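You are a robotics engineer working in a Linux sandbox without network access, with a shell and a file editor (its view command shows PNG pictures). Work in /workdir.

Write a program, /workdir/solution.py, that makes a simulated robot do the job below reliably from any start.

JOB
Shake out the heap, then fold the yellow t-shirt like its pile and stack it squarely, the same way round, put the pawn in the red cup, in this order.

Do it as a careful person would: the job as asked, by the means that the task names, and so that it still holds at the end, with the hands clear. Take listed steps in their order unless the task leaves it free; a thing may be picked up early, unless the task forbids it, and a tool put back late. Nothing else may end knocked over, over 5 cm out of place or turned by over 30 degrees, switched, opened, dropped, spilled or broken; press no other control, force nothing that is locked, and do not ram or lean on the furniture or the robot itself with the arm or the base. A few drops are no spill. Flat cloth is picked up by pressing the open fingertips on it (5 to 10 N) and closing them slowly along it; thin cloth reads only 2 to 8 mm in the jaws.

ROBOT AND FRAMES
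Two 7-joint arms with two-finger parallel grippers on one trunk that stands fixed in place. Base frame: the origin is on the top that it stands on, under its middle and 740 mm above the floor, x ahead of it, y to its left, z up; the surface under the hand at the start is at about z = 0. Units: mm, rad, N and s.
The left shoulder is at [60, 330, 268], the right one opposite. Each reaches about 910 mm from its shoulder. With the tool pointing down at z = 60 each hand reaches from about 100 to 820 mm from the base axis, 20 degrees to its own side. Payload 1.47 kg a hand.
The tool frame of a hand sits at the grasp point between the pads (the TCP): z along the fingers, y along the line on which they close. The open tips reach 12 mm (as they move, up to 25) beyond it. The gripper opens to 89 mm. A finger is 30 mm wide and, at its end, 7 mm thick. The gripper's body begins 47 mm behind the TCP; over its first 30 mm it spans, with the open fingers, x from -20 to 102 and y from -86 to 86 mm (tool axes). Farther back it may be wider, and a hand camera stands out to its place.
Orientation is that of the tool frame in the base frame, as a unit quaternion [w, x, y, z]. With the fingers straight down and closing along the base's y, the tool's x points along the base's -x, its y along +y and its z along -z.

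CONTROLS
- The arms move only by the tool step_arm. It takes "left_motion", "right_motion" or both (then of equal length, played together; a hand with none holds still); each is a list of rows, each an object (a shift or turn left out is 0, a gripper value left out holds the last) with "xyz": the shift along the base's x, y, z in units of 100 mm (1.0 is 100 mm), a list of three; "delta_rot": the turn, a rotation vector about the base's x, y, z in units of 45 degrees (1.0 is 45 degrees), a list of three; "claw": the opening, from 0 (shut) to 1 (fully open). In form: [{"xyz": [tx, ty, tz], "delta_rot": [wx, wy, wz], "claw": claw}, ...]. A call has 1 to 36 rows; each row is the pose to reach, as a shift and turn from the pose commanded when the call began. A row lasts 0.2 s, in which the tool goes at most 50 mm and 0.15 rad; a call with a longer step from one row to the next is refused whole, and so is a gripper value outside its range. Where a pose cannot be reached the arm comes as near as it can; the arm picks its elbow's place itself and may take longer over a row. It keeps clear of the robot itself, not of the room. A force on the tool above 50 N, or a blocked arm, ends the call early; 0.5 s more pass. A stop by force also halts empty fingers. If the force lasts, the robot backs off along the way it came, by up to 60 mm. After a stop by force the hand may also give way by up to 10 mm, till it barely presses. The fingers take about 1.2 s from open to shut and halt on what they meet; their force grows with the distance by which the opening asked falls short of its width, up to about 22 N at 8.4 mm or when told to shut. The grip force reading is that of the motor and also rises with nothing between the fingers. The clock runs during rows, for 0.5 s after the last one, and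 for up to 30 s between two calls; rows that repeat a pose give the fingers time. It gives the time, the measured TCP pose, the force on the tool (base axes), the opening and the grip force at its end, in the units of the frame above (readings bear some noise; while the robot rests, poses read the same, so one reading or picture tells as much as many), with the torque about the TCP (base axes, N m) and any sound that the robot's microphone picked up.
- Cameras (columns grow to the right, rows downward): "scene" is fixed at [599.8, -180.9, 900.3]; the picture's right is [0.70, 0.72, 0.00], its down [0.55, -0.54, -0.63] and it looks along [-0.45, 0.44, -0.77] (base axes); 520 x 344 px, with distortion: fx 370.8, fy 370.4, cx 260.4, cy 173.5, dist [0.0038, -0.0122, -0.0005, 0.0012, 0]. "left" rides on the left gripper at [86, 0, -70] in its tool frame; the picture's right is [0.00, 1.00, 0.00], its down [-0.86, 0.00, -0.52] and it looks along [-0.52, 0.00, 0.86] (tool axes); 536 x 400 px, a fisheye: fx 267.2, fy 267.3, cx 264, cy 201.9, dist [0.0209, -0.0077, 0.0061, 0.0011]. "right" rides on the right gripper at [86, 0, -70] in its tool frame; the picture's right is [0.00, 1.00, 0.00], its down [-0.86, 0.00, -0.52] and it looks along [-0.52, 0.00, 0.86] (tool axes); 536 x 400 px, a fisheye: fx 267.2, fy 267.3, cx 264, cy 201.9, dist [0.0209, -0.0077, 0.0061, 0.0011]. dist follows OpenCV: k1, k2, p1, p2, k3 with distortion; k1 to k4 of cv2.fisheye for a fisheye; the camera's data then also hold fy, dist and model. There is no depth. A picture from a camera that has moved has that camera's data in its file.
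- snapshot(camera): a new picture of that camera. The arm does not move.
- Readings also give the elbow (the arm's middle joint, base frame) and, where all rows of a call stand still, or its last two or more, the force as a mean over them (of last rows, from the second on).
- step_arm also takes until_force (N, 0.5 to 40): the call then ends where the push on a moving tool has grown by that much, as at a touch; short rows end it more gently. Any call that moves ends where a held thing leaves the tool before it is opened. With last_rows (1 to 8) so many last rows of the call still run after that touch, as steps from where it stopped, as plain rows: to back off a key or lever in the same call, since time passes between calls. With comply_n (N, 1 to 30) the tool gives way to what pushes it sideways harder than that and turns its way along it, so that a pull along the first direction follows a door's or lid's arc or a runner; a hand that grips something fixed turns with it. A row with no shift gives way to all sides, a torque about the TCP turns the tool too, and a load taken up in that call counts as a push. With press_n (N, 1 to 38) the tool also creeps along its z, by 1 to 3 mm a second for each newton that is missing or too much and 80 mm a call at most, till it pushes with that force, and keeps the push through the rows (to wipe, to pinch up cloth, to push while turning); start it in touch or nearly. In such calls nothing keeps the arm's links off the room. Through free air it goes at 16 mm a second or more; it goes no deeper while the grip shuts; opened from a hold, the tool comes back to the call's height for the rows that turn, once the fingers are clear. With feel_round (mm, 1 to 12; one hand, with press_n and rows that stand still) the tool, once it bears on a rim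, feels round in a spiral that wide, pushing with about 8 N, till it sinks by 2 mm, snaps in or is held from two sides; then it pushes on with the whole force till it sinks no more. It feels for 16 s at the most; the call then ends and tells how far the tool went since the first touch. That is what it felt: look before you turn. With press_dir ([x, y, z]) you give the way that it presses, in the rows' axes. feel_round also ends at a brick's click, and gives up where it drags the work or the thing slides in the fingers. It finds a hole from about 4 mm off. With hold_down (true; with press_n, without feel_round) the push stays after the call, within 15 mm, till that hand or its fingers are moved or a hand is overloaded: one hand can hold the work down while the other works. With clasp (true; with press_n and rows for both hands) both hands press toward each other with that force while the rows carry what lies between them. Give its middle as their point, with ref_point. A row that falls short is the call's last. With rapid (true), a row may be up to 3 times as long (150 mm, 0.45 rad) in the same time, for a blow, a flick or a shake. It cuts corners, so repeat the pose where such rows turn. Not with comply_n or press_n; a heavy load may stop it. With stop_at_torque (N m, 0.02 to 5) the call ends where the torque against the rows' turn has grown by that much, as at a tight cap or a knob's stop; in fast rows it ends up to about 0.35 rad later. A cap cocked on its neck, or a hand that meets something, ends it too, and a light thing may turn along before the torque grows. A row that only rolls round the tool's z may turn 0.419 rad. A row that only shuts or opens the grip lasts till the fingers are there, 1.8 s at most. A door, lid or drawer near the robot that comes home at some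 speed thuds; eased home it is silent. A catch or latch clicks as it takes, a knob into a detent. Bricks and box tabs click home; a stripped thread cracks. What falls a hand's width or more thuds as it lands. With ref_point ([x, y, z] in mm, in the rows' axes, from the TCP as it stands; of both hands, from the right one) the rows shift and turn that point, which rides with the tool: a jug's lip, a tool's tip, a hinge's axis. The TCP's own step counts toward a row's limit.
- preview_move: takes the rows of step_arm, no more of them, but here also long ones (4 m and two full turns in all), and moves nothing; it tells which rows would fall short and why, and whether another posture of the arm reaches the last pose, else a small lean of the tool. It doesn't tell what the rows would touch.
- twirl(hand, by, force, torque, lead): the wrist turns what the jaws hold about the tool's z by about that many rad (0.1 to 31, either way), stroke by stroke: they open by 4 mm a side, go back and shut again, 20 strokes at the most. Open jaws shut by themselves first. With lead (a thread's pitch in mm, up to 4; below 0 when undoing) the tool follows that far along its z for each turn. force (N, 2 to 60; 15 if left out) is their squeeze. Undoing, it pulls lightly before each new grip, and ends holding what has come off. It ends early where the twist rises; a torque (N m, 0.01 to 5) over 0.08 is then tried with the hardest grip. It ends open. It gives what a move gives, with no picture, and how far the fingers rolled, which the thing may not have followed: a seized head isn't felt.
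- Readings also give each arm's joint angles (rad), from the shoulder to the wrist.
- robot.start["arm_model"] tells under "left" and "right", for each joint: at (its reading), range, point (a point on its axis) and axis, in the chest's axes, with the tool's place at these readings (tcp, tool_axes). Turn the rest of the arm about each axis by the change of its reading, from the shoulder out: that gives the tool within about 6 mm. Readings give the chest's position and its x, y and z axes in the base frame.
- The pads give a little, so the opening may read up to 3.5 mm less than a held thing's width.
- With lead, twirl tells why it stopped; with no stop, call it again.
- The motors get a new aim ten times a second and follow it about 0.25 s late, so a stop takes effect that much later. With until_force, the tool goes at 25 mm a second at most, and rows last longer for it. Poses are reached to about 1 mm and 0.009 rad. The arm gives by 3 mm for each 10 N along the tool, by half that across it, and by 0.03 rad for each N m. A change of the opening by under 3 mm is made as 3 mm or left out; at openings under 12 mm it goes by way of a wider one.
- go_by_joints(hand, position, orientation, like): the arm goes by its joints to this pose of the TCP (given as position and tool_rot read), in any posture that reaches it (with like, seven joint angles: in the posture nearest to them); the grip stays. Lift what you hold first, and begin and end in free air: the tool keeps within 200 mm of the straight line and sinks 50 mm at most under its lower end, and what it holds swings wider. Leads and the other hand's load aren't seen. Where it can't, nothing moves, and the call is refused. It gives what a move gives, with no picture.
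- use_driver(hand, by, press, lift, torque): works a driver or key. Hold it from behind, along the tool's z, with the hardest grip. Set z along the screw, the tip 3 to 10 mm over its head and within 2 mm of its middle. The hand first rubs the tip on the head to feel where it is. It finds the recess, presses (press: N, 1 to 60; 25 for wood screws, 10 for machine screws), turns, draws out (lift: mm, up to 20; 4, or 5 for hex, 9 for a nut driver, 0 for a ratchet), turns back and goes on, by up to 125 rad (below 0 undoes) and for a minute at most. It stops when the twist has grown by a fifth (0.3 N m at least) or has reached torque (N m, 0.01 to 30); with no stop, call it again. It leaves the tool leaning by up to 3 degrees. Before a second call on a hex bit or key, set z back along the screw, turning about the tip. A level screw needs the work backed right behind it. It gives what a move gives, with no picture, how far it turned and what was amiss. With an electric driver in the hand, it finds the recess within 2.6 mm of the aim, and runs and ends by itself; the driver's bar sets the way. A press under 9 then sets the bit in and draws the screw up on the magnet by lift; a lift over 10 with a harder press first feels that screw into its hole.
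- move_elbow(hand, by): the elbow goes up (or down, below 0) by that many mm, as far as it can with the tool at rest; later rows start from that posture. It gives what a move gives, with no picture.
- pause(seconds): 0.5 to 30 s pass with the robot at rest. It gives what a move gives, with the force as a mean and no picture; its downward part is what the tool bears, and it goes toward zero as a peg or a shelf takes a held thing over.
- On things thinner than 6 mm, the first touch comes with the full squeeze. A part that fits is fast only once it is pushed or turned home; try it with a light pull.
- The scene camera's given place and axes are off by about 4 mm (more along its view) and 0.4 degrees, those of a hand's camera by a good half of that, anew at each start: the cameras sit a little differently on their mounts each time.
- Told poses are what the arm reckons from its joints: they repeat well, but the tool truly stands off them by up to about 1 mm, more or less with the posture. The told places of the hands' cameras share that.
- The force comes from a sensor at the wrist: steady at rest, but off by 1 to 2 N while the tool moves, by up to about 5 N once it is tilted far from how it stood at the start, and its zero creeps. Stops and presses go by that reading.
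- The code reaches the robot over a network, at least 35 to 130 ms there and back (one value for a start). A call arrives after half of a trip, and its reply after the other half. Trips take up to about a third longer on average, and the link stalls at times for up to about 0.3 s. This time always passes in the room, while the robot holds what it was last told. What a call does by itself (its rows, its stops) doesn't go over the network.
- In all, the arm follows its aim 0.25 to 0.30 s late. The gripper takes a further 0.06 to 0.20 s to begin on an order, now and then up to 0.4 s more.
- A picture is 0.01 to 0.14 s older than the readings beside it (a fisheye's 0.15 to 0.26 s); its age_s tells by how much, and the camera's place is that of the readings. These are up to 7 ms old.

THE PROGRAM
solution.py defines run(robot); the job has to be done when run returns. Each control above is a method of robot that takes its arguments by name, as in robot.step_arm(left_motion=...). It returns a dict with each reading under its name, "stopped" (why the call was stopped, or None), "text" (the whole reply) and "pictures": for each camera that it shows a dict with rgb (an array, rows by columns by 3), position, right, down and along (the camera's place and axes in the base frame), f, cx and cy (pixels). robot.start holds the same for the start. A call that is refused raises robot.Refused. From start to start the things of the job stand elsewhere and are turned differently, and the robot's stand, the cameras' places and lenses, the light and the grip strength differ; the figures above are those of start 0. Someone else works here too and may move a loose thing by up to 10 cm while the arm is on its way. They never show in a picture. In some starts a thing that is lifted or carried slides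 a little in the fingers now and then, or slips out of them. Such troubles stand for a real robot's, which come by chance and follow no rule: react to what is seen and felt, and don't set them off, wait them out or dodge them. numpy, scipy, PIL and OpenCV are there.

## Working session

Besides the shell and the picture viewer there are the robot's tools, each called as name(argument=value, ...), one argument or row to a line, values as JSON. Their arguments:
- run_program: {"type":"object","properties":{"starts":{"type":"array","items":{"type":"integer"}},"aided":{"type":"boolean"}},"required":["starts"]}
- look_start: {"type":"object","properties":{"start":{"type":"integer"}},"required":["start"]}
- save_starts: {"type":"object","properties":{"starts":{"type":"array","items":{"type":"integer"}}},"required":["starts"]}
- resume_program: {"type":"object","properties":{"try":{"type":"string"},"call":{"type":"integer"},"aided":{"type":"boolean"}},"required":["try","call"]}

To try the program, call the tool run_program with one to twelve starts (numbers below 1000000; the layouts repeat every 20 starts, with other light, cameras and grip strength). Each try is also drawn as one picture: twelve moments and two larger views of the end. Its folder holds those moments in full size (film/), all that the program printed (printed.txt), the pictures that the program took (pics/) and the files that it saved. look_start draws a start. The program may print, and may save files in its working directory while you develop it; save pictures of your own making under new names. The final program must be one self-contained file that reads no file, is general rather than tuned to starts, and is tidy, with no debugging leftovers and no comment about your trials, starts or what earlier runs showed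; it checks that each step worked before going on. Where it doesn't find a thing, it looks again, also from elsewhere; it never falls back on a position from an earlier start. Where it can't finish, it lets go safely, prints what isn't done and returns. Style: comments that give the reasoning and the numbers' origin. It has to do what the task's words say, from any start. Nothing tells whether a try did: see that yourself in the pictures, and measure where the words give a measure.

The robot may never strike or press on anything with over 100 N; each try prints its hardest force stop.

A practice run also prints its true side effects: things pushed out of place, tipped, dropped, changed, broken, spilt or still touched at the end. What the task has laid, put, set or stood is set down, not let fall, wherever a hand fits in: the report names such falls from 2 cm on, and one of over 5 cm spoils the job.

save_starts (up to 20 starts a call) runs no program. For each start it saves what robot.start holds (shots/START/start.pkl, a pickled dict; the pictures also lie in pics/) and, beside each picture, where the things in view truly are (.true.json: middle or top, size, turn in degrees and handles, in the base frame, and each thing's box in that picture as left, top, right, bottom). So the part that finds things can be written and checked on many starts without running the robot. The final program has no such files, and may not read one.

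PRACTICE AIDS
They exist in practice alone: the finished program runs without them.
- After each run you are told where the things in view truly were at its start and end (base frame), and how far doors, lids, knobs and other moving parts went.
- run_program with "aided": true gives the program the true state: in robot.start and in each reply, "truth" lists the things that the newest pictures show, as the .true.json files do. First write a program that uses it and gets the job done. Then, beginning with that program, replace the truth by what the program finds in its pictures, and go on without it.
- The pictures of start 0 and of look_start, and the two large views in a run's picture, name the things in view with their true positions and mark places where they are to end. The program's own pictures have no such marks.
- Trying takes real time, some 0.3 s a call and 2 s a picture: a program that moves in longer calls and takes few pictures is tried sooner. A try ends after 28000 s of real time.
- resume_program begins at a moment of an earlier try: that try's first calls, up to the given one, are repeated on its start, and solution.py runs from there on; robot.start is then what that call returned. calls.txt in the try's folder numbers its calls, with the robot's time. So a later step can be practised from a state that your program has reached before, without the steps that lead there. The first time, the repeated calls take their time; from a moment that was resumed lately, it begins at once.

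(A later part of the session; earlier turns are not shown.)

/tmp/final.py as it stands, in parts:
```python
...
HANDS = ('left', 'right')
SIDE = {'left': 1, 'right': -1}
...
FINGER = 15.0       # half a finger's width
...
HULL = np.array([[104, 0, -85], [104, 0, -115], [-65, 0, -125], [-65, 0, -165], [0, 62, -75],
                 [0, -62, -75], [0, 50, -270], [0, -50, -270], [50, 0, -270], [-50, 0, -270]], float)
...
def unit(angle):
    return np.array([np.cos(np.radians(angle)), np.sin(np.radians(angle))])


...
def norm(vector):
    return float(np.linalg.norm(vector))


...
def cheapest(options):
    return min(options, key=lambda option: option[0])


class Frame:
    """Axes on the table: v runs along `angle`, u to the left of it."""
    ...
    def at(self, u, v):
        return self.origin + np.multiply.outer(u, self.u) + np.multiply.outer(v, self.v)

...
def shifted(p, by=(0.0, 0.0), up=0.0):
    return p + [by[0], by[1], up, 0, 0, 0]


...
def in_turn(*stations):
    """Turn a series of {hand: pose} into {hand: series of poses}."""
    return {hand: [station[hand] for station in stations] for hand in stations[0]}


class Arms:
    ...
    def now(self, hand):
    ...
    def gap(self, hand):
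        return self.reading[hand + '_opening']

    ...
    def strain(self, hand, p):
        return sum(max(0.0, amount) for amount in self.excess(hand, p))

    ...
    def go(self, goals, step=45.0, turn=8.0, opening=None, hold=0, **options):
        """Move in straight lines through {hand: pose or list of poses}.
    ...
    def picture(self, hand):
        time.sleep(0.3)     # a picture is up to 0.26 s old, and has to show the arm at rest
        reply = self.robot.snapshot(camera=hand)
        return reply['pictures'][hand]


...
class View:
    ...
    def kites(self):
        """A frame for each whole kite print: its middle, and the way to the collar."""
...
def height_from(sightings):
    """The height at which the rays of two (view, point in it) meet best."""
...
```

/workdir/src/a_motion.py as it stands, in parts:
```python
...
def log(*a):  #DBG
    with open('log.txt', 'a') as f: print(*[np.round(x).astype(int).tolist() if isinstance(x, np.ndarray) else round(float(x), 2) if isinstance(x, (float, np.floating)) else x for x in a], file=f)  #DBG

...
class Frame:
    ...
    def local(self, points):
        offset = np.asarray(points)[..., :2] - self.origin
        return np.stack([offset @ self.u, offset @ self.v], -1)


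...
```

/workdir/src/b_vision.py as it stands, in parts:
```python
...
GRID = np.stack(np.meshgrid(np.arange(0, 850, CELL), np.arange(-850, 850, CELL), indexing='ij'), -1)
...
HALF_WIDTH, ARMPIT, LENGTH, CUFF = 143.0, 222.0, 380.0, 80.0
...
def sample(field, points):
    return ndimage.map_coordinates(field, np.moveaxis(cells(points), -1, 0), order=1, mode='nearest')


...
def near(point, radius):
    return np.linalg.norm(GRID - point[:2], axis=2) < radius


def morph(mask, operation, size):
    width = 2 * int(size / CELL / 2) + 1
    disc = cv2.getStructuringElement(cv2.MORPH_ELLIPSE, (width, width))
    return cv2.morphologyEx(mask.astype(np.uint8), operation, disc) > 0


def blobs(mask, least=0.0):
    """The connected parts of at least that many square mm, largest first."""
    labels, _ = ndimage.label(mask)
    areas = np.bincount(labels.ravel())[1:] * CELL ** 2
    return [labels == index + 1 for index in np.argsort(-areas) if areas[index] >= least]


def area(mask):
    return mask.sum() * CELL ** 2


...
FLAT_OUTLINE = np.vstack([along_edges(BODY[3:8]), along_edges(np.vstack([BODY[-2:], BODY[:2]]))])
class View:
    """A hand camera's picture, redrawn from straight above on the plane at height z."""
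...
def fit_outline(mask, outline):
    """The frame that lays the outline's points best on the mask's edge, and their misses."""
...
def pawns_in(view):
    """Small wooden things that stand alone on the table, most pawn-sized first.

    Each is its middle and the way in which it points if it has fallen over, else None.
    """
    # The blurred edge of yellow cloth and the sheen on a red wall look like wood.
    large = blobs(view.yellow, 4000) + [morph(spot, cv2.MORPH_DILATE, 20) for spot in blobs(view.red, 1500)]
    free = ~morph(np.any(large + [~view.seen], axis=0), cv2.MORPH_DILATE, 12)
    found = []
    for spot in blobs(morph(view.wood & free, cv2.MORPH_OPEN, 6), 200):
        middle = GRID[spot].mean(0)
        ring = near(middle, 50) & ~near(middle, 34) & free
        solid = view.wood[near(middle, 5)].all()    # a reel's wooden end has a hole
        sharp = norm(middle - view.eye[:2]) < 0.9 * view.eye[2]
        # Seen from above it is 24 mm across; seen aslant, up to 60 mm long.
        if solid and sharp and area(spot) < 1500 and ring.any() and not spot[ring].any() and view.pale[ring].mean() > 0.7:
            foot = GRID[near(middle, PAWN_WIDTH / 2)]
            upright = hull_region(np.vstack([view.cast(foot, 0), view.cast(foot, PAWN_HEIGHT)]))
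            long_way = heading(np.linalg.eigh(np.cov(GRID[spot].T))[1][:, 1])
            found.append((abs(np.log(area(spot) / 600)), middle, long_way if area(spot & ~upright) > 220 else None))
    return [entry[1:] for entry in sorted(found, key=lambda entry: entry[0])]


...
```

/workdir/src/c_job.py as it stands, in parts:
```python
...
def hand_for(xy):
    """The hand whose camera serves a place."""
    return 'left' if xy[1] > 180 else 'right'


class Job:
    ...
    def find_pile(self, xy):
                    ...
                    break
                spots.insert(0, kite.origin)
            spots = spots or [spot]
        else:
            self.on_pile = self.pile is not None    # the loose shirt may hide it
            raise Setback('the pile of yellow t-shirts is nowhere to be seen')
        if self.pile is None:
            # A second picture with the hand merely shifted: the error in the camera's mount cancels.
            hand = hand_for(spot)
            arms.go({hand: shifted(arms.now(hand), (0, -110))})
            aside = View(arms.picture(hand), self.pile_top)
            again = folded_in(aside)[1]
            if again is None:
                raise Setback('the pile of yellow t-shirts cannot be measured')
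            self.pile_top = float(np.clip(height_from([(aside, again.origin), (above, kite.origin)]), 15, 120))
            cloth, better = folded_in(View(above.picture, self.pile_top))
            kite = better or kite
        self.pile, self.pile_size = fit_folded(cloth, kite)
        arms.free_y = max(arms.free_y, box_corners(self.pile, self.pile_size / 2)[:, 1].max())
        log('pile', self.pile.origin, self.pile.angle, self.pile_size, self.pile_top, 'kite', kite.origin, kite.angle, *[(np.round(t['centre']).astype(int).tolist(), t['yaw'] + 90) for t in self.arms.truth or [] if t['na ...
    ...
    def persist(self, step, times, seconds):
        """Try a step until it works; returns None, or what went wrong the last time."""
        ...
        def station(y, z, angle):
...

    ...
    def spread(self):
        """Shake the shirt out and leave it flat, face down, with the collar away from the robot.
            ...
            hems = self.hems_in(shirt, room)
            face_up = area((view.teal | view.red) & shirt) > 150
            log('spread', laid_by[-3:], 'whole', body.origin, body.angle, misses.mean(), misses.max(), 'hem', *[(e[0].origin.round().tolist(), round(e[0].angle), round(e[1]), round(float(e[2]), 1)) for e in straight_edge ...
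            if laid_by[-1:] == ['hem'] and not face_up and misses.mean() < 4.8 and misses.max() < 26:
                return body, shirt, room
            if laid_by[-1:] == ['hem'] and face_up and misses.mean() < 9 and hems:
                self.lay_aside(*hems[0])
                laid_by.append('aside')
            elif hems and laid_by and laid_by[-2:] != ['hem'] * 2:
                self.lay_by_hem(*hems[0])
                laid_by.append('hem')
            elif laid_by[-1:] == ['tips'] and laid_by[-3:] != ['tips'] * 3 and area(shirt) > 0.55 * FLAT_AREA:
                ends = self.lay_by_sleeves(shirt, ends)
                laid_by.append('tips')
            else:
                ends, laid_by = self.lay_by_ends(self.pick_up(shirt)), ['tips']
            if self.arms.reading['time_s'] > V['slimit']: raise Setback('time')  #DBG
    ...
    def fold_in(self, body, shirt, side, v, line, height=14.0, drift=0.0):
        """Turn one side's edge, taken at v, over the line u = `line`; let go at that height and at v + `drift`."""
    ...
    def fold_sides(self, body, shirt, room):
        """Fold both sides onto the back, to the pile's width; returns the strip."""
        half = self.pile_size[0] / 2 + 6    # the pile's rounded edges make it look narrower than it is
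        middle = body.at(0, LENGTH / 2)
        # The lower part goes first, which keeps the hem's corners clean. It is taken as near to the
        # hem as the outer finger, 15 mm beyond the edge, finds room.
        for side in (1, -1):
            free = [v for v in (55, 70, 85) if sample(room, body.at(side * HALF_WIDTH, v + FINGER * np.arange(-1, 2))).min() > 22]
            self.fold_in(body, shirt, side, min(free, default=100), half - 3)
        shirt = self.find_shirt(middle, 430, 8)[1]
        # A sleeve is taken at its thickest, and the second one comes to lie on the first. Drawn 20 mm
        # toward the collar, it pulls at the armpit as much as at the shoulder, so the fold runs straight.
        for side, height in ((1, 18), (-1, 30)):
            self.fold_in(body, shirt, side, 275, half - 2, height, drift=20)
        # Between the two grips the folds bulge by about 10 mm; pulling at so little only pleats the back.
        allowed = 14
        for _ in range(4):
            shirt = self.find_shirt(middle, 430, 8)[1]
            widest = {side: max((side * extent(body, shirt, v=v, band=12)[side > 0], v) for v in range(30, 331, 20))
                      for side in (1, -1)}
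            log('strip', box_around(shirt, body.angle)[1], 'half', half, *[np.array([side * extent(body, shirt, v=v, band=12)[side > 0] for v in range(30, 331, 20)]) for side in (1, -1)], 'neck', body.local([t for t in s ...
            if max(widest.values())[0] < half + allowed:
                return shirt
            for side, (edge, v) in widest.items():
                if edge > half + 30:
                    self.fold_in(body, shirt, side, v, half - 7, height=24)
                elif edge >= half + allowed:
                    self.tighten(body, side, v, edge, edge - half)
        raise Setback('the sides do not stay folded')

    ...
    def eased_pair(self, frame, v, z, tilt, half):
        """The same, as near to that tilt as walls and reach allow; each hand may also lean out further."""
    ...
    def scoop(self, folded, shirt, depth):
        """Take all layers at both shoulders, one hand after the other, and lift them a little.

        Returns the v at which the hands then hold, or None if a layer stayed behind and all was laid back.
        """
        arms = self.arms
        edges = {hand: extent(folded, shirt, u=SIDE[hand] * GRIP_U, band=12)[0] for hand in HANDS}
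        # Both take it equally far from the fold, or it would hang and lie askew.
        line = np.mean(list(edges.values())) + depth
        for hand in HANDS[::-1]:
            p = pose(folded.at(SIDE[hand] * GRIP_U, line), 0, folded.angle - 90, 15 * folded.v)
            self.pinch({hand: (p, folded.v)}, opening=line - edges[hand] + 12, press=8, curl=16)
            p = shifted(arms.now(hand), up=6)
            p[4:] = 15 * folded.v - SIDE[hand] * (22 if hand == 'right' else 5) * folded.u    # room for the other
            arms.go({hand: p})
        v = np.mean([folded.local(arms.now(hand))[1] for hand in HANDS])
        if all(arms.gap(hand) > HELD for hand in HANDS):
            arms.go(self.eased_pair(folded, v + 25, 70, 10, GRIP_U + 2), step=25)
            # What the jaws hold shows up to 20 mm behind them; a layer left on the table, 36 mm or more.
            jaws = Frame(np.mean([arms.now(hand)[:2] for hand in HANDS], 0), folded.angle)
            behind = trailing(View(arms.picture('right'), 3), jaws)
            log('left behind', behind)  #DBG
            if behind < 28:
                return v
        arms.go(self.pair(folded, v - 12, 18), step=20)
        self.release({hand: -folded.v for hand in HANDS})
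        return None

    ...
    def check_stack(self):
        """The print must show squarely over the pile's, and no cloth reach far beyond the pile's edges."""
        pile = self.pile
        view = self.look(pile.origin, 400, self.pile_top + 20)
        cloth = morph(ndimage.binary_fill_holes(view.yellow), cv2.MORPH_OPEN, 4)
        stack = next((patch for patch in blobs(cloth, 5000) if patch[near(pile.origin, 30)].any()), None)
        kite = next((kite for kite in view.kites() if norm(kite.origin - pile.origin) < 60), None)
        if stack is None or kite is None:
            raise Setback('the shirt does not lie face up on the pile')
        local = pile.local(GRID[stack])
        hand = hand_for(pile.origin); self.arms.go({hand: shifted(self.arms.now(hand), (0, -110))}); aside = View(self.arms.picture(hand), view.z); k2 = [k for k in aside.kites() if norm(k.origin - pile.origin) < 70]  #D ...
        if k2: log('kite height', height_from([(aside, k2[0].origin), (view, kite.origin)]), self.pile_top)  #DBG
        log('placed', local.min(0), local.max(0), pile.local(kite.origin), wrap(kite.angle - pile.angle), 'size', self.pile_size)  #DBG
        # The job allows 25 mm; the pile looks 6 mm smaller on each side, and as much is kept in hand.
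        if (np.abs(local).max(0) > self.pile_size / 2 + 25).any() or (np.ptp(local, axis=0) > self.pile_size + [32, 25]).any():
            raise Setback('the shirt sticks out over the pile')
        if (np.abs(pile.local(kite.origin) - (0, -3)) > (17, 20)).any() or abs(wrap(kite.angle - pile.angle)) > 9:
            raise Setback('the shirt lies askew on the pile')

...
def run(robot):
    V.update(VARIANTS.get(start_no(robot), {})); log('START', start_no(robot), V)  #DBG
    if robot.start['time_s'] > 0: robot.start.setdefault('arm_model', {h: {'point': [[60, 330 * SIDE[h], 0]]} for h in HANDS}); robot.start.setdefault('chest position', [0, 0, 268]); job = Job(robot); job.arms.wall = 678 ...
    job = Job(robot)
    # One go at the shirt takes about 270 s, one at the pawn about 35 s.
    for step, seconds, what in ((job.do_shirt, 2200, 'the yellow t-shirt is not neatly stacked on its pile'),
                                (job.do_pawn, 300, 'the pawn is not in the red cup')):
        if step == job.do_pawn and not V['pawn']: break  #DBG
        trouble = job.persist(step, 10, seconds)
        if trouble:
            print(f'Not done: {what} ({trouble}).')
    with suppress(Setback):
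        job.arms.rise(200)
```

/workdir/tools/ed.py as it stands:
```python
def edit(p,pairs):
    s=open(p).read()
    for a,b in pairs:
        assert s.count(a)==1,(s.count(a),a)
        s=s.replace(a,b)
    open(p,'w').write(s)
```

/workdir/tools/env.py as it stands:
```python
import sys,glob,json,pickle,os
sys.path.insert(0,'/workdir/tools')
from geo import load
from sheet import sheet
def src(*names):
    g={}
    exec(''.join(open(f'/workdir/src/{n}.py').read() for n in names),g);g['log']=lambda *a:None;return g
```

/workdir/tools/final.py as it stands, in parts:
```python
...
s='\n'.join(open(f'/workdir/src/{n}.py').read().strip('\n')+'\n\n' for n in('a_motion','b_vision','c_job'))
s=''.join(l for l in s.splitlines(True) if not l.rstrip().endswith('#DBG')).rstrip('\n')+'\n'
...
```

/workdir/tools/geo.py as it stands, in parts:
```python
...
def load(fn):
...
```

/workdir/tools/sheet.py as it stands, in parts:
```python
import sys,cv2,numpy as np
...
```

View /workdir/view/p.png

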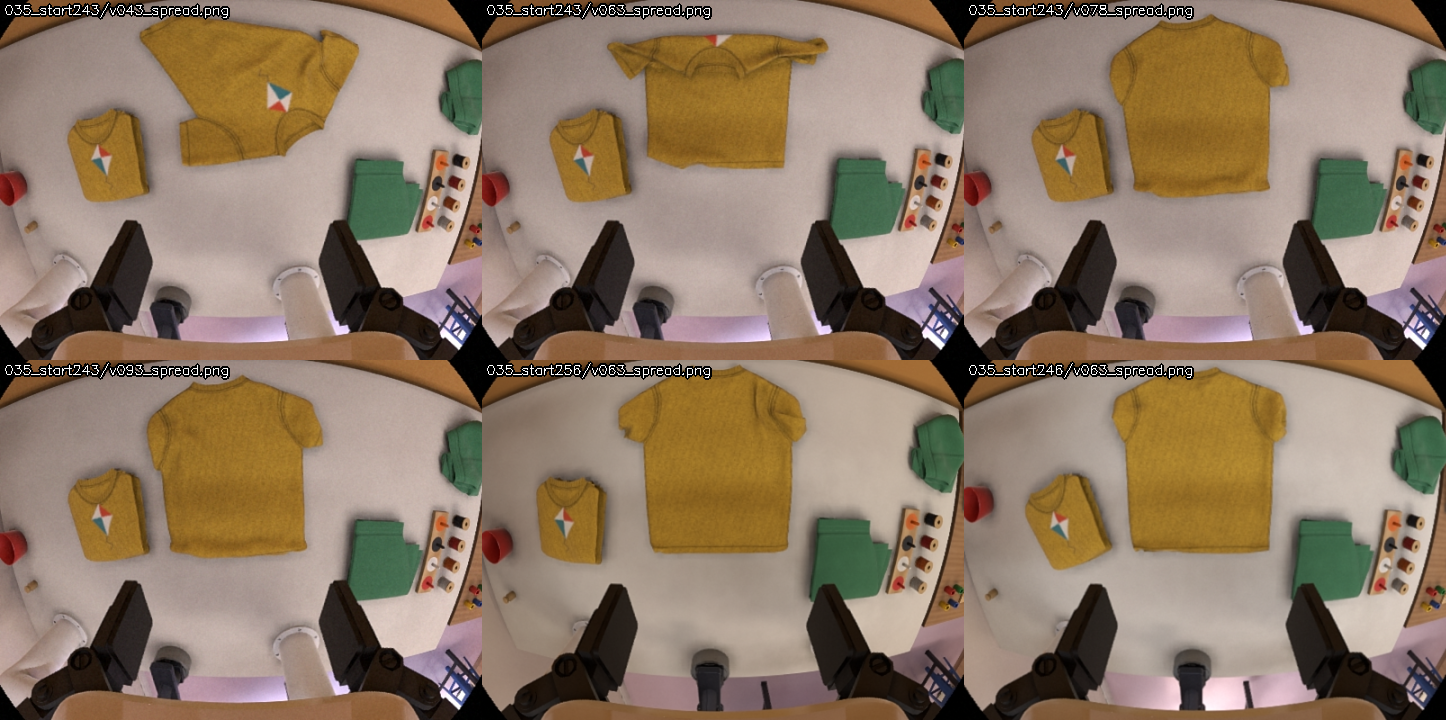

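```bash
cd /workdir; python3 tools/t_neck.py runs/035_*; cat > tools/t_collar.py <<'EOF'
import sys,glob,json,numpy as np
sys.path.insert(0,'/workdir/tools')
from env import *
g=src('a_motion','b_vision');globals().update({k:v for k,v in g.items() if not k.startswith('__')})
R=[]
def cloth(view,t):
    m=morph(morph(view.yellow|view.teal,cv2.MORPH_CLOSE,8),cv2.MORPH_OPEN,6)
    return ndimage.binary_fill_holes(next(p for p in blobs(m,5000) if p[near(np.array(t['centre']),30)].any()))
for d in sys.argv[1:]:
    st=sorted(glob.glob(d+'/v*strip.png'))
    if not st: continue
    sp=[f for f in sorted(glob.glob(d+'/v*spread.png')) if f<st[0]][-1]
    p=load(sp);v=View(p,4);t=p['truth'];m=cloth(v,t);body,_=fit_outline(m,FLAT_OUTLINE)
    row=[body.local(t['neck'])[0]]
    def est(m):
        L=body.local(GRID[m]);L=L[np.abs(L[:,0])<110];top=np.percentile(L[:,1],99.8)
        return [L[L[:,1]>top-k,0].mean() for k in (12,20,30)]
    row+=est(m)
    p=load(st[0]);v=View(p,8);t=p['truth'];m=cloth(v,t)
    row+=[body.local(t['neck'])[0]]+est(m)
    c=body.local(np.array(t['own_corners']))
    R.append(row);print(d[5:],np.round(row,1),round(body.angle,1))
R=np.array(R);print(R.mean(0).round(1),R.std(0).round(1))
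print((R[:,1:4]-R[:,:1]).mean(0),(R[:,1:4]-R[:,:1]).std(0),(R[:,5:]-R[:,4:5]).mean(0),(R[:,5:]-R[:,4:5]).std(0))
EOF
python3 tools/t_collar.py runs/032_* runs/033_* runs/035_*
```

```text
035_start242  [8, 29, 168, 148] [9, 9, 163, 162] [9, 4, 167, 164] [11, -4, 157, 163]
035_start245  [5, -9, 159, 168] [4, -1, 159, 177] [3, -6, 160, 171] [12, 4, 158, 179]
035_start246  [16, 9, 162, 171] [14, 6, 159, 170] [14, 5, 173, 170] [19, 2, 172, 176]
035_start248  [7, -5, 165, 165] [8, 0, 160, 177] [5, -3, 158, 172] [12, 3, 161, 169]
035_start251  [0, 11, 163, 164] [0, 10, 158, 182] [0, 10, 161, 173] [7, 9, 162, 177]
035_start253  [4, 5, 160, 171] [4, -9, 160, 180] [2, -16, 167, 168] [5, -5, 162, 173]
035_start254  [5, 13, 166, 173] [7, 4, 163, 174] [9, 0, 163, 168] [14, -3, 167, 176]
035_start256  [-7, 2, 159, 173] [-11, 2, 187, 184] [-11, -1, 185, 180] [-18, 10, 191, 182]
035_start257  [0, -5, 165, 172] [0, -1, 164, 177] [1, -3, 168, 169] [-4, 3, 164, 179]
035_start259  [-3, 15, 144, 161] [-3, 7, 143, 160] [-3, 9, 143, 152] [8, -1, 156, 158]
strip | packet | spun | placed: neck off collar end, collar end off fold end, widths
[[ 3.700e+00  6.400e+00  1.613e+02  1.666e+02]
 [ 3.300e+00  2.700e+00  1.617e+02  1.743e+02]
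 [ 2.900e+00 -1.000e-01  1.643e+02  1.686e+02]
 [ 6.600e+00  2.000e+00  1.650e+02  1.731e+02]]
[[ 6.2 10.9  6.5  7.4]
 [ 6.7  5.5 10.2  7.6]
 [ 6.6  7.3 10.2  6.8]
 [10.   4.9  9.8  7.2]]
032_start201 [-3.6 -3.1 -0.4 -0.1 -8.6  1.4  2.8  3.7] 0.1
032_start202 [10.8  9.   9.6  8.5 11.9 11.8 12.8 12.2] 0.5
032_start204 [ 7.4  7.9 10.4  8.7  9.3  9.1 10.7  9.9] -0.8
032_start206 [ 3.4  4.2  4.8  5.1  3.4 10.6 11.  10.2] -0.1
032_start209 [ 4.7 11.6 12.1 11.2  5.8 14.4 14.9 14.1] 0.7
032_start210 [  3.9 -13.3  -7.2  -4.4   3.8  -5.4  -2.7  -1.1] -0.8
032_start211 [ 5.5 10.4 10.   9.4  8.6 11.8 12.  11.7] 0.8
032_start214 [1.6 6.6 6.  5.2 2.  6.3 6.4 5.6] 1.9
032_start215 [10.4  4.5  6.   4.2 10.3 12.  11.7 10.4] -0.5
032_start216 [ 5.   9.5  9.4  8.7  5.1 11.3 11.2 10.9] 1.2
032_start218 [ 4.7  9.9 10.9  9.1  3.7  9.1  9.3  8.5] 0.2
032_start219 [-5.9 11.1 12.8 13.5  2.2 12.1 12.4 11.9] 0.3
033_start220 [ 7.1 -6.1 -4.7 -4.   1.3  5.   6.2  5.6] 1.3
033_start222 [ 9.5 10.7 11.9  9.4  8.5 13.7 13.9 13.1] -0.0
033_start223 [ 4.9 -3.3 -0.1  1.8  3.8  0.7  2.2  3.3] -0.7
033_start224 [-0.5  9.5  9.4  7.5 -3.4 16.1 15.2 13.5] 0.5
033_start226 [ 8.1 16.3 14.7 11.1 10.9 18.  16.9 14.9] -1.0
033_start229 [15.9 -6.6  1.9  1.9 12.9  3.1  7.4  6.9] 0.1
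033_start231 [ 7.7 14.3 14.1 10.3  5.9 16.7 16.3 15. ] 1.3
033_start233 [-0.9  9.8  6.4  3.8 -0.9  5.   5.3  5.5] 0.2
033_start234 [ 1.5 10.1 11.3 10.9  4.5 15.1 16.3 15.7] 0.0
033_start235 [6.3 5.6 6.3 4.4 9.3 3.4 3.7 3.3] -0.0
033_start236 [ 7.6 11.3 10.   8.8 12.3  9.7 10.2  9.9] -1.0
033_start239 [11.   8.2  9.1  7.8 10.1  7.8  7.6  6.9] 2.1
035_start242 [ 5.  11.9 12.3 10.7  6.1 17.2 17.2 16.2] 0.8
035_start245 [ 8.4 -1.5 -0.7 -0.8  7.5 -0.7  1.5  2.7] 1.0
035_start246 [10.8  4.4  4.4  3.3  9.8  7.1  7.2  6.6] -0.0
035_start248 [ 6.1 -2.3  0.1  0.3  7.3 -1.8  0.2  0.4] 1.1
035_start251 [ 4.6  9.   9.4  6.9  2.7 14.5 13.8 12.4] 1.0
035_start253 [ 1.3 -2.8 -2.2 -1.8  2.1 -3.7 -2.4 -2.3] -2.3
035_start254 [ 6.9 10.5 10.6  9.3  8.9  7.3  8.3  8.1] -0.5
035_start256 [ 2.3  4.2  5.2  4.7 -1.7 11.2  9.7  8.9] -0.0
035_start257 [ 4.1 -8.7 -7.6 -6.   1.9 -4.9 -4.9 -4.4] -1.8
035_start259 [6.8 8.8 8.9 6.8 4.9 8.1 9.3 8.6] 0.9
[5.4 5.3 6.3 5.5 5.3 8.  8.6 8.2] [4.3 7.1 6.  4.9 4.7 6.4 5.8 5.2]
[-0.0120102   0.96469799  0.12714282] [8.44814257 7.18192797 6.59741437] [2.68392739 3.28381213 2.85166412] [7.35096736 6.66694141 6.26095955]
```

```bash
cd /workdir; cat tools/t_lost.py; python3 tools/t_lost.py runs/030_* runs/031_* runs/032_* runs/035_* 2>&1 | cut -c1-200
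```

```text
import sys,json,glob,re,numpy as np
for d in sys.argv[1:]:
    L=open(d+'/log.txt').read().split('\n')
    for i,l in enumerate(L):
        if ' snap right lifted' not in l: continue
        n=int(l[1:l.index(']')])
        pk=[f for f in sorted(glob.glob(d+'/v*.json')) if ('spun' in f or 'packet' in f) and int(f.split('/v')[-1][:3])<n][-1]
        t=json.load(open(pk))['truth'];c=np.array(t['corners'])[:,:2];m=c.mean(0);dd=np.array(t['neck'][:2])-m
        k=np.argsort(-(c-m)@dd);V=c[k[:2]].mean(0)-c[k[2:]].mean(0);V/=np.linalg.norm(V);U=np.array([-V[1],V[0]])
        o=np.array(t['own_corners'])[:2,:2]-t['neck'][:2]
        gaps=re.findall(r'o=([\d.]+)',L[i-1])
        lay=[re.findall(r'o=([\d.]+)',x) for x in L[i+1:i+8] if 'lay_on_pile' in x]
        pl=[f for f in sorted(glob.glob(d+'/v*placed.json')) if n<int(f.split('/v')[-1][:3])<n+12]
        e=''
        if pl:
            j=json.load(open(pl[0]));t2=j['truth'];p=max([x for x in j['all'] if x['name'].startswith('folded y')],key=lambda x:x['centre'][2]);a=np.radians(p['yaw']+90);W=np.array([np.cos(a),np.sin(a)])
            e=f"end hem v {((np.array(t2['own_corners'])[:2,:2]-p['centre'][:2])@W).round()} z {t2['centre'][2]} top {t2['top_z']}"
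        print(d[5:].ljust(12),'hem v',(o@V).round(),'u',(o@U).round(),'gap',gaps,lay[-1:] ,L[i+1][-6:],e)
030_start11  hem v [-23. -25.] u [-42.  29.] gap ['4.8', '6.0'] [['4.4', '5.3']] d 3.33 end hem v [77. 83.] z 55.0 top 82.0
030_start14  hem v [-26. -31.] u [-30.  36.] gap ['6.1', '6.5'] [['6.1', '6.5']] d 4.34 end hem v [83. 82.] z 56.0 top 80.0
030_start15  hem v [ -8. -11.] u [-42.  15.] gap ['5.9', '7.3'] [['4.8', '7.3']] d 5.83 end hem v [85. 81.] z 54.0 top 81.0
030_start17  hem v [ -6. -17.] u [-21.  57.] gap ['6.4', '6.0'] [['6.4', '6.0']] d 6.49 end hem v [84. 78.] z 54.0 top 82.0
030_start18  hem v [-21. -23.] u [-36.  35.] gap ['6.5', '7.6'] [['5.8', '7.2']] d -0.0 end hem v [85. 82.] z 55.0 top 89.0
030_start2   hem v [-16. -19.] u [-30.  55.] gap ['5.3', '7.6'] [['4.4', '7.6']]  10.89 end hem v [82. 81.] z 53.0 top 83.0
030_start23  hem v [-5. -5.] u [-8. 56.] gap ['6.3', '7.3'] [['5.9', '6.6']] d 3.33 end hem v [93. 87.] z 53.0 top 79.0
030_start6   hem v [-11. -29.] u [-43.  40.] gap ['5.0', '5.9'] [['5.0', '5.0']] d 4.17 end hem v [79. 76.] z 54.0 top 79.0
030_start9   hem v [-24. -25.] u [-47.  20.] gap ['5.9', '7.1'] [['5.6', '7.1']]  15.45 end hem v [73. 73.] z 55.0 top 80.0
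030_start9   hem v [ -5. -20.] u [-30.  24.] gap ['4.3', '7.8'] [['4.3', '7.1']] d 8.89 end hem v [85. 75.] z 57.0 top 84.0
031_start60  hem v [-34. -27.] u [-2. 29.] gap ['2.8', '6.0'] [['2.8', '6.4']]  17.66 end hem v [-22.  81.] z 64.0 top 99.0
031_start61  hem v [-39. -34.] u [-14.  36.] gap ['4.1', '4.4'] [['3.7', '4.4']] d -0.0 end hem v [-86.  68.] z 61.0 top 90.0
031_start64  hem v [-17. -32.] u [-59.   7.] gap ['6.8', '7.3'] [['6.5', '7.3']] d 9.38 end hem v [92. 82.] z 55.0 top 81.0
031_start65  hem v [-44. -32.] u [-17.  20.] gap ['4.8', '7.1'] [['3.9', '6.9']] d 3.46 end hem v [52. 67.] z 54.0 top 79.0
031_start66  hem v [-21. -27.] u [-34.  32.] gap ['4.5', '8.3'] [['3.8', '8.3']]  18.06 end hem v [86. 80.] z 55.0 top 83.0
031_start67  hem v [-28. -45.] u [-48.  32.] gap ['5.9', '6.6'] [['5.5', '6.6']] d 5.21 end hem v [62. 66.] z 55.0 top 83.0
031_start68  hem v [-0. -8.] u [-58.  57.] gap ['6.8', '6.5'] [['7.3', '6.5']] d -0.0 end hem v [76. 80.] z 57.0 top 80.0
031_start70  hem v [-26. -32.] u [-26.  29.] gap ['6.5', '7.1'] [['6.5', '6.8']] d 10.0 end hem v [93. 88.] z 56.0 top 85.0
031_start73  hem v [-10. -22.] u [-42.  64.] gap ['6.3', '8.0'] [['6.3', '6.6']] d 7.49 end hem v [90. 68.] z 55.0 top 75.0
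031_start73  hem v [-14.  -5.] u [-52.   3.] gap ['4.9', '7.7'] [['4.9', '7.7']] d 3.26 end hem v [89. 99.] z 55.0 top 81.0
031_start79  hem v [-23. -37.] u [-28.  42.] gap ['2.8', '6.5'] []  60.44 
031_start79  hem v [-14. -26.] u [-48.  17.] gap ['4.5', '8.0'] []  72.37 
032_start201 hem v [-23. -26.] u [-1. 35.] gap ['5.6', '5.6'] [['5.6', '5.6']] nd 2.8 end hem v [70. 71.] z 54.0 top 78.0
032_start202 hem v [-12. -22.] u [-51.  28.] gap ['5.9', '5.9'] [['5.3', '5.9']]  12.63 end hem v [86. 82.] z 55.0 top 82.0
032_start204 hem v [-10. -11.] u [-48.  26.] gap ['4.8', '6.5'] [['4.8', '6.8']] d 8.85 end hem v [83. 86.] z 56.0 top 84.0
032_start206 hem v [ -9. -11.] u [-37.  37.] gap ['7.3', '8.1'] [['6.4', '7.6']] d 0.92 end hem v [ 96. 105.] z 53.0 top 78.0
032_start209 hem v [-12. -11.] u [-31.  50.] gap ['7.7', '8.0'] [['7.1', '8.0']]  12.41 end hem v [85. 83.] z 54.0 top 79.0
032_start210 hem v [-21.  -9.] u [-12.  22.] gap ['6.3', '7.3'] [['5.9', '6.6']] d 4.06 end hem v [84. 96.] z 54.0 top 76.0
032_start211 hem v [-11. -34.] u [-46.  23.] gap ['7.1', '7.1'] [['6.8', '7.1']] d 3.51 end hem v [92. 86.] z 56.0 top 88.0
032_start214 hem v [ -2. -15.] u [-39.  37.] gap ['7.3', '8.0'] [['6.6', '7.7']] d 3.16 end hem v [110.  90.] z 55.0 top 78.0
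032_start215 hem v [-19. -24.] u [-29.  11.] gap ['6.5', '6.5'] [['6.5', '6.1']] d 6.33 end hem v [79. 78.] z 54.0 top 79.0
032_start216 hem v [-15. -19.] u [-41.  32.] gap ['5.0', '5.6'] [['5.0', '3.3']]  27.85 end hem v [83. 81.] z 55.0 top 76.0
032_start218 hem v [-15. -26.] u [-37.  23.] gap ['5.9', '6.7'] [['5.9', '6.7']]  17.29 end hem v [87. 69.] z 54.0 top 79.0
032_start219 hem v [-15. -23.] u [-46.  28.] gap ['6.4', '8.0'] [['6.1', '8.0']] d 1.41 end hem v [86. 80.] z 55.0 top 78.0
035_start242 hem v [-18. -20.] u [-25.  23.] gap ['5.3', '7.2'] [['4.8', '6.7']] d -0.0 end hem v [90. 83.] z 55.0 top 80.0
035_start245 hem v [-27. -24.] u [-48.  32.] gap ['6.5', '6.5'] [['5.7', '5.9']] d 2.55 end hem v [59. 73.] z 54.0 top 76.0
035_start246 hem v [-22. -18.] u [-46.  25.] gap ['6.8', '6.8'] [['6.8', '6.4']] d 6.43 end hem v [100.  99.] z 54.0 top 77.0
035_start248 hem v [-23. -17.] u [-25.  21.] gap ['6.0', '6.4'] [['6.0', '6.4']]  11.58 end hem v [75. 79.] z 54.0 top 75.0
035_start251 hem v [-17. -13.] u [-31.  31.] gap ['6.4', '7.2'] [['5.2', '7.2']] d 4.71 end hem v [86. 90.] z 55.0 top 83.0
035_start253 hem v [-15. -27.] u [-38.  73.] gap ['6.5', '7.6'] [['6.5', '7.6']] d 8.26 end hem v [71. 62.] z 54.0 top 83.0
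035_start254 hem v [-20. -19.] u [-43.  35.] gap ['7.2', '6.4'] [['7.2', '6.0']]  13.16 end hem v [68. 71.] z 55.0 top 80.0
035_start256 hem v [-21. -15.] u [-29.  82.] gap ['6.0', '5.2'] [['6.0', '5.2']]  11.98 end hem v [80. 85.] z 54.0 top 79.0
035_start257 hem v [-21. -23.] u [-37.  39.] gap ['5.2', '6.3'] [['4.4', '6.1']] d 5.01 end hem v [71. 88.] z 54.0 top 73.0
035_start259 hem v [ -6. -17.] u [-25.  32.] gap ['6.8', '7.1'] [['6.8', '6.8']] d -0.0 end hem v [85. 75.] z 54.0 top 77.0
```

```bash
cd /workdir; cp -r src src_035; cat > /tmp/e.py <<'EOF'
import sys; sys.path.insert(0,'tools')
from ed import edit
edit('src/c_job.py',[
("""            hand = hand_for(spot)
            arms.go({hand: shifted(arms.now(hand), (0, -110))})
""","""            hand = hand_for(spot)
            moves = [shifted(arms.now(hand), 110 * unit(angle)) for angle in (-90, 90, 0, 180)]
            arms.go({hand: min(moves, key=lambda p: arms.strain(hand, p))})
"""),
("""        hand = hand_for(pile.origin); self.arms.go({hand: shifted(self.arms.now(hand), (0, -110))}); aside = View(self.arms.picture(hand), view.z); k2 = [k for k in aside.kites() if norm(k.origin - pile.origin) < 70]  #DBG
        if k2: log('kite height', height_from([(aside, k2[0].origin), (view, kite.origin)]), self.pile_top)  #DBG
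""",""),
("""            if behind < 28:
""","""            # With all layers in them, the jaws read 4.3 to 8 mm each and over 10 mm together.
            gaps = [arms.gap(hand) for hand in HANDS]
            if behind < 28 and min(gaps) > 3.5 and sum(gaps) > 9.5:
"""),
("""        # A sleeve is taken at its thickest, and the second one comes to lie on the first. Drawn 20 mm
        # toward the collar, it pulls at the armpit as much as at the shoulder, so the fold runs straight.
        for side, height in ((1, 18), (-1, 30)):
            self.fold_in(body, shirt, side, 275, half - 2, height, drift=20)
""","""        # A sleeve is taken at its thickest, and the second one comes to lie on the first. Drawn 20 mm
        # toward the collar, it pulls at the armpit as much as at the shoulder, so the fold runs straight.
        # The collar's front lies about 4 mm left of the outline's middle, and these folds follow it.
        for side, height in ((1, 18), (-1, 30)):
            self.fold_in(body, shirt, side, 275, half - 2 + 4 * side, height, drift=20)
"""),
("elif hems and laid_by and laid_by[-2:] != ['hem'] * 2:","elif hems and laid_by and laid_by[-1] != 'hem':"),
("""    if robot.start['time_s'] > 0: robot.start.setdefault('arm_model', {h: {'point': [[60, 330 * SIDE[h], 0]]} for h in HANDS}); robot.start.setdefault('chest position', [0, 0, 268]); job = Job(robot); job.arms.wall = 678; job.arms.free_y = 455; job.lane = -200; job.pile = Frame((274, 69), 15); job.pile_size = np.array([166, 189]); print(job.persist(job.do_pawn, 3, 300)); return  #DBG
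""",""),
])
EOF
python3 /tmp/e.py; python3 tools/final.py /tmp/f.py; awk 'length>120{print FILENAME":"FNR": "length": "$0}' /tmp/f.py; python3 -m pyflakes /tmp/f.py 2>&1 | head; grep -h "^pile" runs/035_*/log.txt | cut -c1-120; cat tools/final.py
```

```text
1554 lines, longest 130
/tmp/f.py:469: 126:         self.wood = self.seen & (b > 0.38 * r) & (b < 0.78 * r) & (b < 0.88 * g) & (g > 0.65 * r) & (g < 0.97 * r) & (r > 0.2)
/tmp/f.py:653: 122:         if solid and sharp and area(spot) < 1500 and ring.any() and not spot[ring].any() and view.pale[ring].mean() > 0.7:
/tmp/f.py:1123: 122:         arms.go(in_turn({hand: shifted(arms.now(hand), up=80) for hand in HANDS}, station(0, 350, 0), station(0, 350, 40),
/tmp/f.py:1197: 130:             free = [v for v in (55, 70, 85) if sample(room, body.at(side * HALF_WIDTH, v + FINGER * np.arange(-1, 2))).min() > 22]
/tmp/f.py:1230: 124:             best = {hand: cheapest([(cost + 3 * self.arms.strain(hand, poses[hand]), poses[hand]) for cost, poses in leans])
/tmp/f.py:1334: 122:         arms.go(in_turn(*(self.eased_pair(frame, 0, carry, -8 * (index + 1), half) for index, frame in enumerate(route))),
/tmp/f.py:1376: 127:         if (np.abs(local).max(0) > self.pile_size / 2 + 25).any() or (np.ptp(local, axis=0) > self.pile_size + [32, 25]).any():
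/tmp/f.py:1425: 129:         points = np.vstack([HULL, [[x, y, z] for x in (-FINGER, FINGER) for y, z in ((-39, 0), (39, 0), (-80, -70), (80, -70))]])
/tmp/f.py:1433: 129:                 gaps = [np.max([np.linalg.norm(at[:, :2] - middle, axis=1) - radius, bottom - at[:, 2], at[:, 2] - top], 0).min()
python3.13: No module named pyflakes
pile [234, 101] -9.23 [164, 187] 39.24 kite [235, 101] -8.75 ([230, 102, 30], -10.0)
pile [233, 100] -8.42 [166, 188] 39.24 kite [234, 100] -8.79 ([230, 102, 30], -10.0)
pile [404, 109] 10.02 [164, 188] 39.54 kite [405, 109] 10.29 ([402, 108, 30], 9.0)
pile [274, 69] 14.57 [166, 189] 34.16 kite [275, 69] 16.0 ([274, 69, 30], 15.0)
pile [275, 67] 15.16 [166, 189] 34.16 kite [276, 66] 16.66 ([274, 69, 30], 15.0)
pile [393, 278] 22.27 [166, 189] 39.33 kite [394, 278] 24.0 ([391, 278, 30], 22.0)
pile [393, 278] 22.61 [166, 189] 39.33 kite [394, 278] 23.62 ([391, 278, 30], 22.0)
pile [256, 69] -8.38 [164, 188] 38.7 kite [256, 68] -8.04 ([257, 69, 30], -9.0)
pile [257, 66] -8.8 [166, 189] 38.7 kite [257, 65] -7.96 ([257, 69, 30], -9.0)
pile [317, 36] 14.36 [165, 189] 39.15 kite [318, 35] 15.35 ([316, 35, 30], 14.0)
pile [316, 36] 13.89 [165, 189] 39.15 kite [318, 35] 15.49 ([316, 35, 30], 14.0)
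pile [321, -13] 26.56 [166, 188] 36.77 kite [322, -13] 26.64 ([319, -10, 30], 26.0)
pile [321, -14] 26.54 [166, 188] 36.77 kite [322, -15] 27.01 ([319, -10, 30], 26.0)
pile [319, 31] 20.6 [166, 188] 33.2 kite [320, 31] 20.98 ([321, 35, 30], 20.0)
pile [321, 32] 20.73 [165, 188] 33.2 kite [322, 31] 20.94 ([321, 35, 30], 20.0)
pile [397, 310] -6.82 [165, 189] 34.05 kite [398, 309] -4.27 ([396, 312, 30], -7.0)
pile [397, 310] -6.2 [166, 189] 34.05 kite [398, 309] -5.13 ([396, 312, 30], -7.0)
pile [381, 66] 28.05 [167, 191] 39.04 kite [382, 66] 28.43 ([376, 67, 30], 27.0)
pile [379, 63] 27.88 [167, 190] 39.04 kite [380, 63] 28.94 ([376, 67, 30], 27.0)
pile [330, -4] -19.65 [164, 188] 37.33 kite [331, -4] -18.95 ([330, -2, 30], -19.0)
pile [330, -6] -19.6 [163, 188] 37.33 kite [331, -6] -18.65 ([330, -2, 30], -19.0)
# builds the clean solution.py from src/
import ast,re,sys
s='\n'.join(open(f'/workdir/src/{n}.py').read().strip('\n')+'\n\n' for n in('a_motion','b_vision','c_job'))
s=''.join(l for l in s.splitlines(True) if not l.rstrip().endswith('#DBG')).rstrip('\n')+'\n'
ast.parse(s)
for w in(' log(','V[','json','start_no','truth','DBG','open('):
    assert w not in s,w
open(sys.argv[1] if len(sys.argv)>1 else '/workdir/solution.py','w').write(s)
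print(len(s.splitlines()),'lines, longest',max(map(len,s.splitlines())))
```

```bash
cd /workdir; cat > /tmp/e.py <<'EOF'
import sys; sys.path.insert(0,'tools')
from ed import edit
edit('src/b_vision.py',[
("""        self.wood = self.seen & (b > 0.38 * r) & (b < 0.78 * r) & (b < 0.88 * g) & (g > 0.65 * r) & (g < 0.97 * r) & (r > 0.2)
""","""        self.wood = (self.seen & (b > 0.38 * r) & (b < 0.78 * r) & (b < 0.88 * g)
                     & (g > 0.65 * r) & (g < 0.97 * r) & (r > 0.2))
"""),
("""        # Seen from above it is 24 mm across; seen aslant, up to 60 mm long.
        if solid and sharp and area(spot) < 1500 and ring.any() and not spot[ring].any() and view.pale[ring].mean() > 0.7:
""","""        alone = ring.any() and not spot[ring].any() and view.pale[ring].mean() > 0.7
        # Seen from above it is 24 mm across; seen aslant, up to 60 mm long.
        if solid and sharp and alone and area(spot) < 1500:
"""),
])
edit('src/c_job.py',[
("""        arms.go(in_turn({hand: shifted(arms.now(hand), up=80) for hand in HANDS}, station(0, 350, 0), station(0, 350, 40),
                        station(-15, 330, 80), station(-15, 160, 80), station(130, 12, 80)), step=40)
""","""        lifted = {hand: shifted(arms.now(hand), up=80) for hand in HANDS}
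        arms.go(in_turn(lifted, station(0, 350, 0), station(0, 350, 40), station(-15, 330, 80),
                        station(-15, 160, 80), station(130, 12, 80)), step=40)
"""),
("""            free = [v for v in (55, 70, 85) if sample(room, body.at(side * HALF_WIDTH, v + FINGER * np.arange(-1, 2))).min() > 22]
""","""            free = [v for v in (55, 70, 85)
                    if sample(room, body.at(side * HALF_WIDTH, v + FINGER * np.arange(-1, 2))).min() > 22]
"""),
("""            best = {hand: cheapest([(cost + 3 * self.arms.strain(hand, poses[hand]), poses[hand]) for cost, poses in leans])
                    for hand in HANDS}
""","""            best = {hand: cheapest((cost + 3 * self.arms.strain(hand, poses[hand]), poses[hand])
                                   for cost, poses in leans) for hand in HANDS}
"""),
("""        arms.go(in_turn(*(self.eased_pair(frame, 0, carry, -8 * (index + 1), half) for index, frame in enumerate(route))),
                step=[35, 35, 35, 30, 20], hold=3)
""","""        stations = [self.eased_pair(frame, 0, carry, -8 * (index + 1), half) for index, frame in enumerate(route)]
        arms.go(in_turn(*stations), step=[35, 35, 35, 30, 20], hold=3)
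"""),
("""        if (np.abs(local).max(0) > self.pile_size / 2 + 25).any() or (np.ptp(local, axis=0) > self.pile_size + [32, 25]).any():
""","""        beyond, larger = np.abs(local).max(0) - self.pile_size / 2, np.ptp(local, axis=0) - self.pile_size
        if (beyond > 25).any() or (larger > (32, 25)).any():
"""),
("""        points = np.vstack([HULL, [[x, y, z] for x in (-FINGER, FINGER) for y, z in ((-39, 0), (39, 0), (-80, -70), (80, -70))]])
""","""        fingers = [[x, y, z] for x in (-FINGER, FINGER) for y, z in ((-39, 0), (39, 0), (-80, -70), (80, -70))]
        points = np.vstack([HULL, fingers])
"""),
("""                gaps = [np.max([np.linalg.norm(at[:, :2] - middle, axis=1) - radius, bottom - at[:, 2], at[:, 2] - top], 0).min()
                        for middle, radius, bottom, top in posts]
""","""                gaps = [np.max([np.linalg.norm(at[:, :2] - middle, axis=1) - radius,
                                bottom - at[:, 2], at[:, 2] - top], 0).min() for middle, radius, bottom, top in posts]
"""),
("# One go at the shirt takes about 270 s, one at the pawn about 35 s.","# One go at the shirt takes about 280 s, one at the pawn about 35 s."),
])
EOF
python3 /tmp/e.py; python3 tools/final.py; awk 'length>120{print FNR": "length}' solution.py; python3 -c "
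import runpy;g=runpy.run_path('solution.py');print(len(g))"
```

```text
1560 lines, longest 120
102
```

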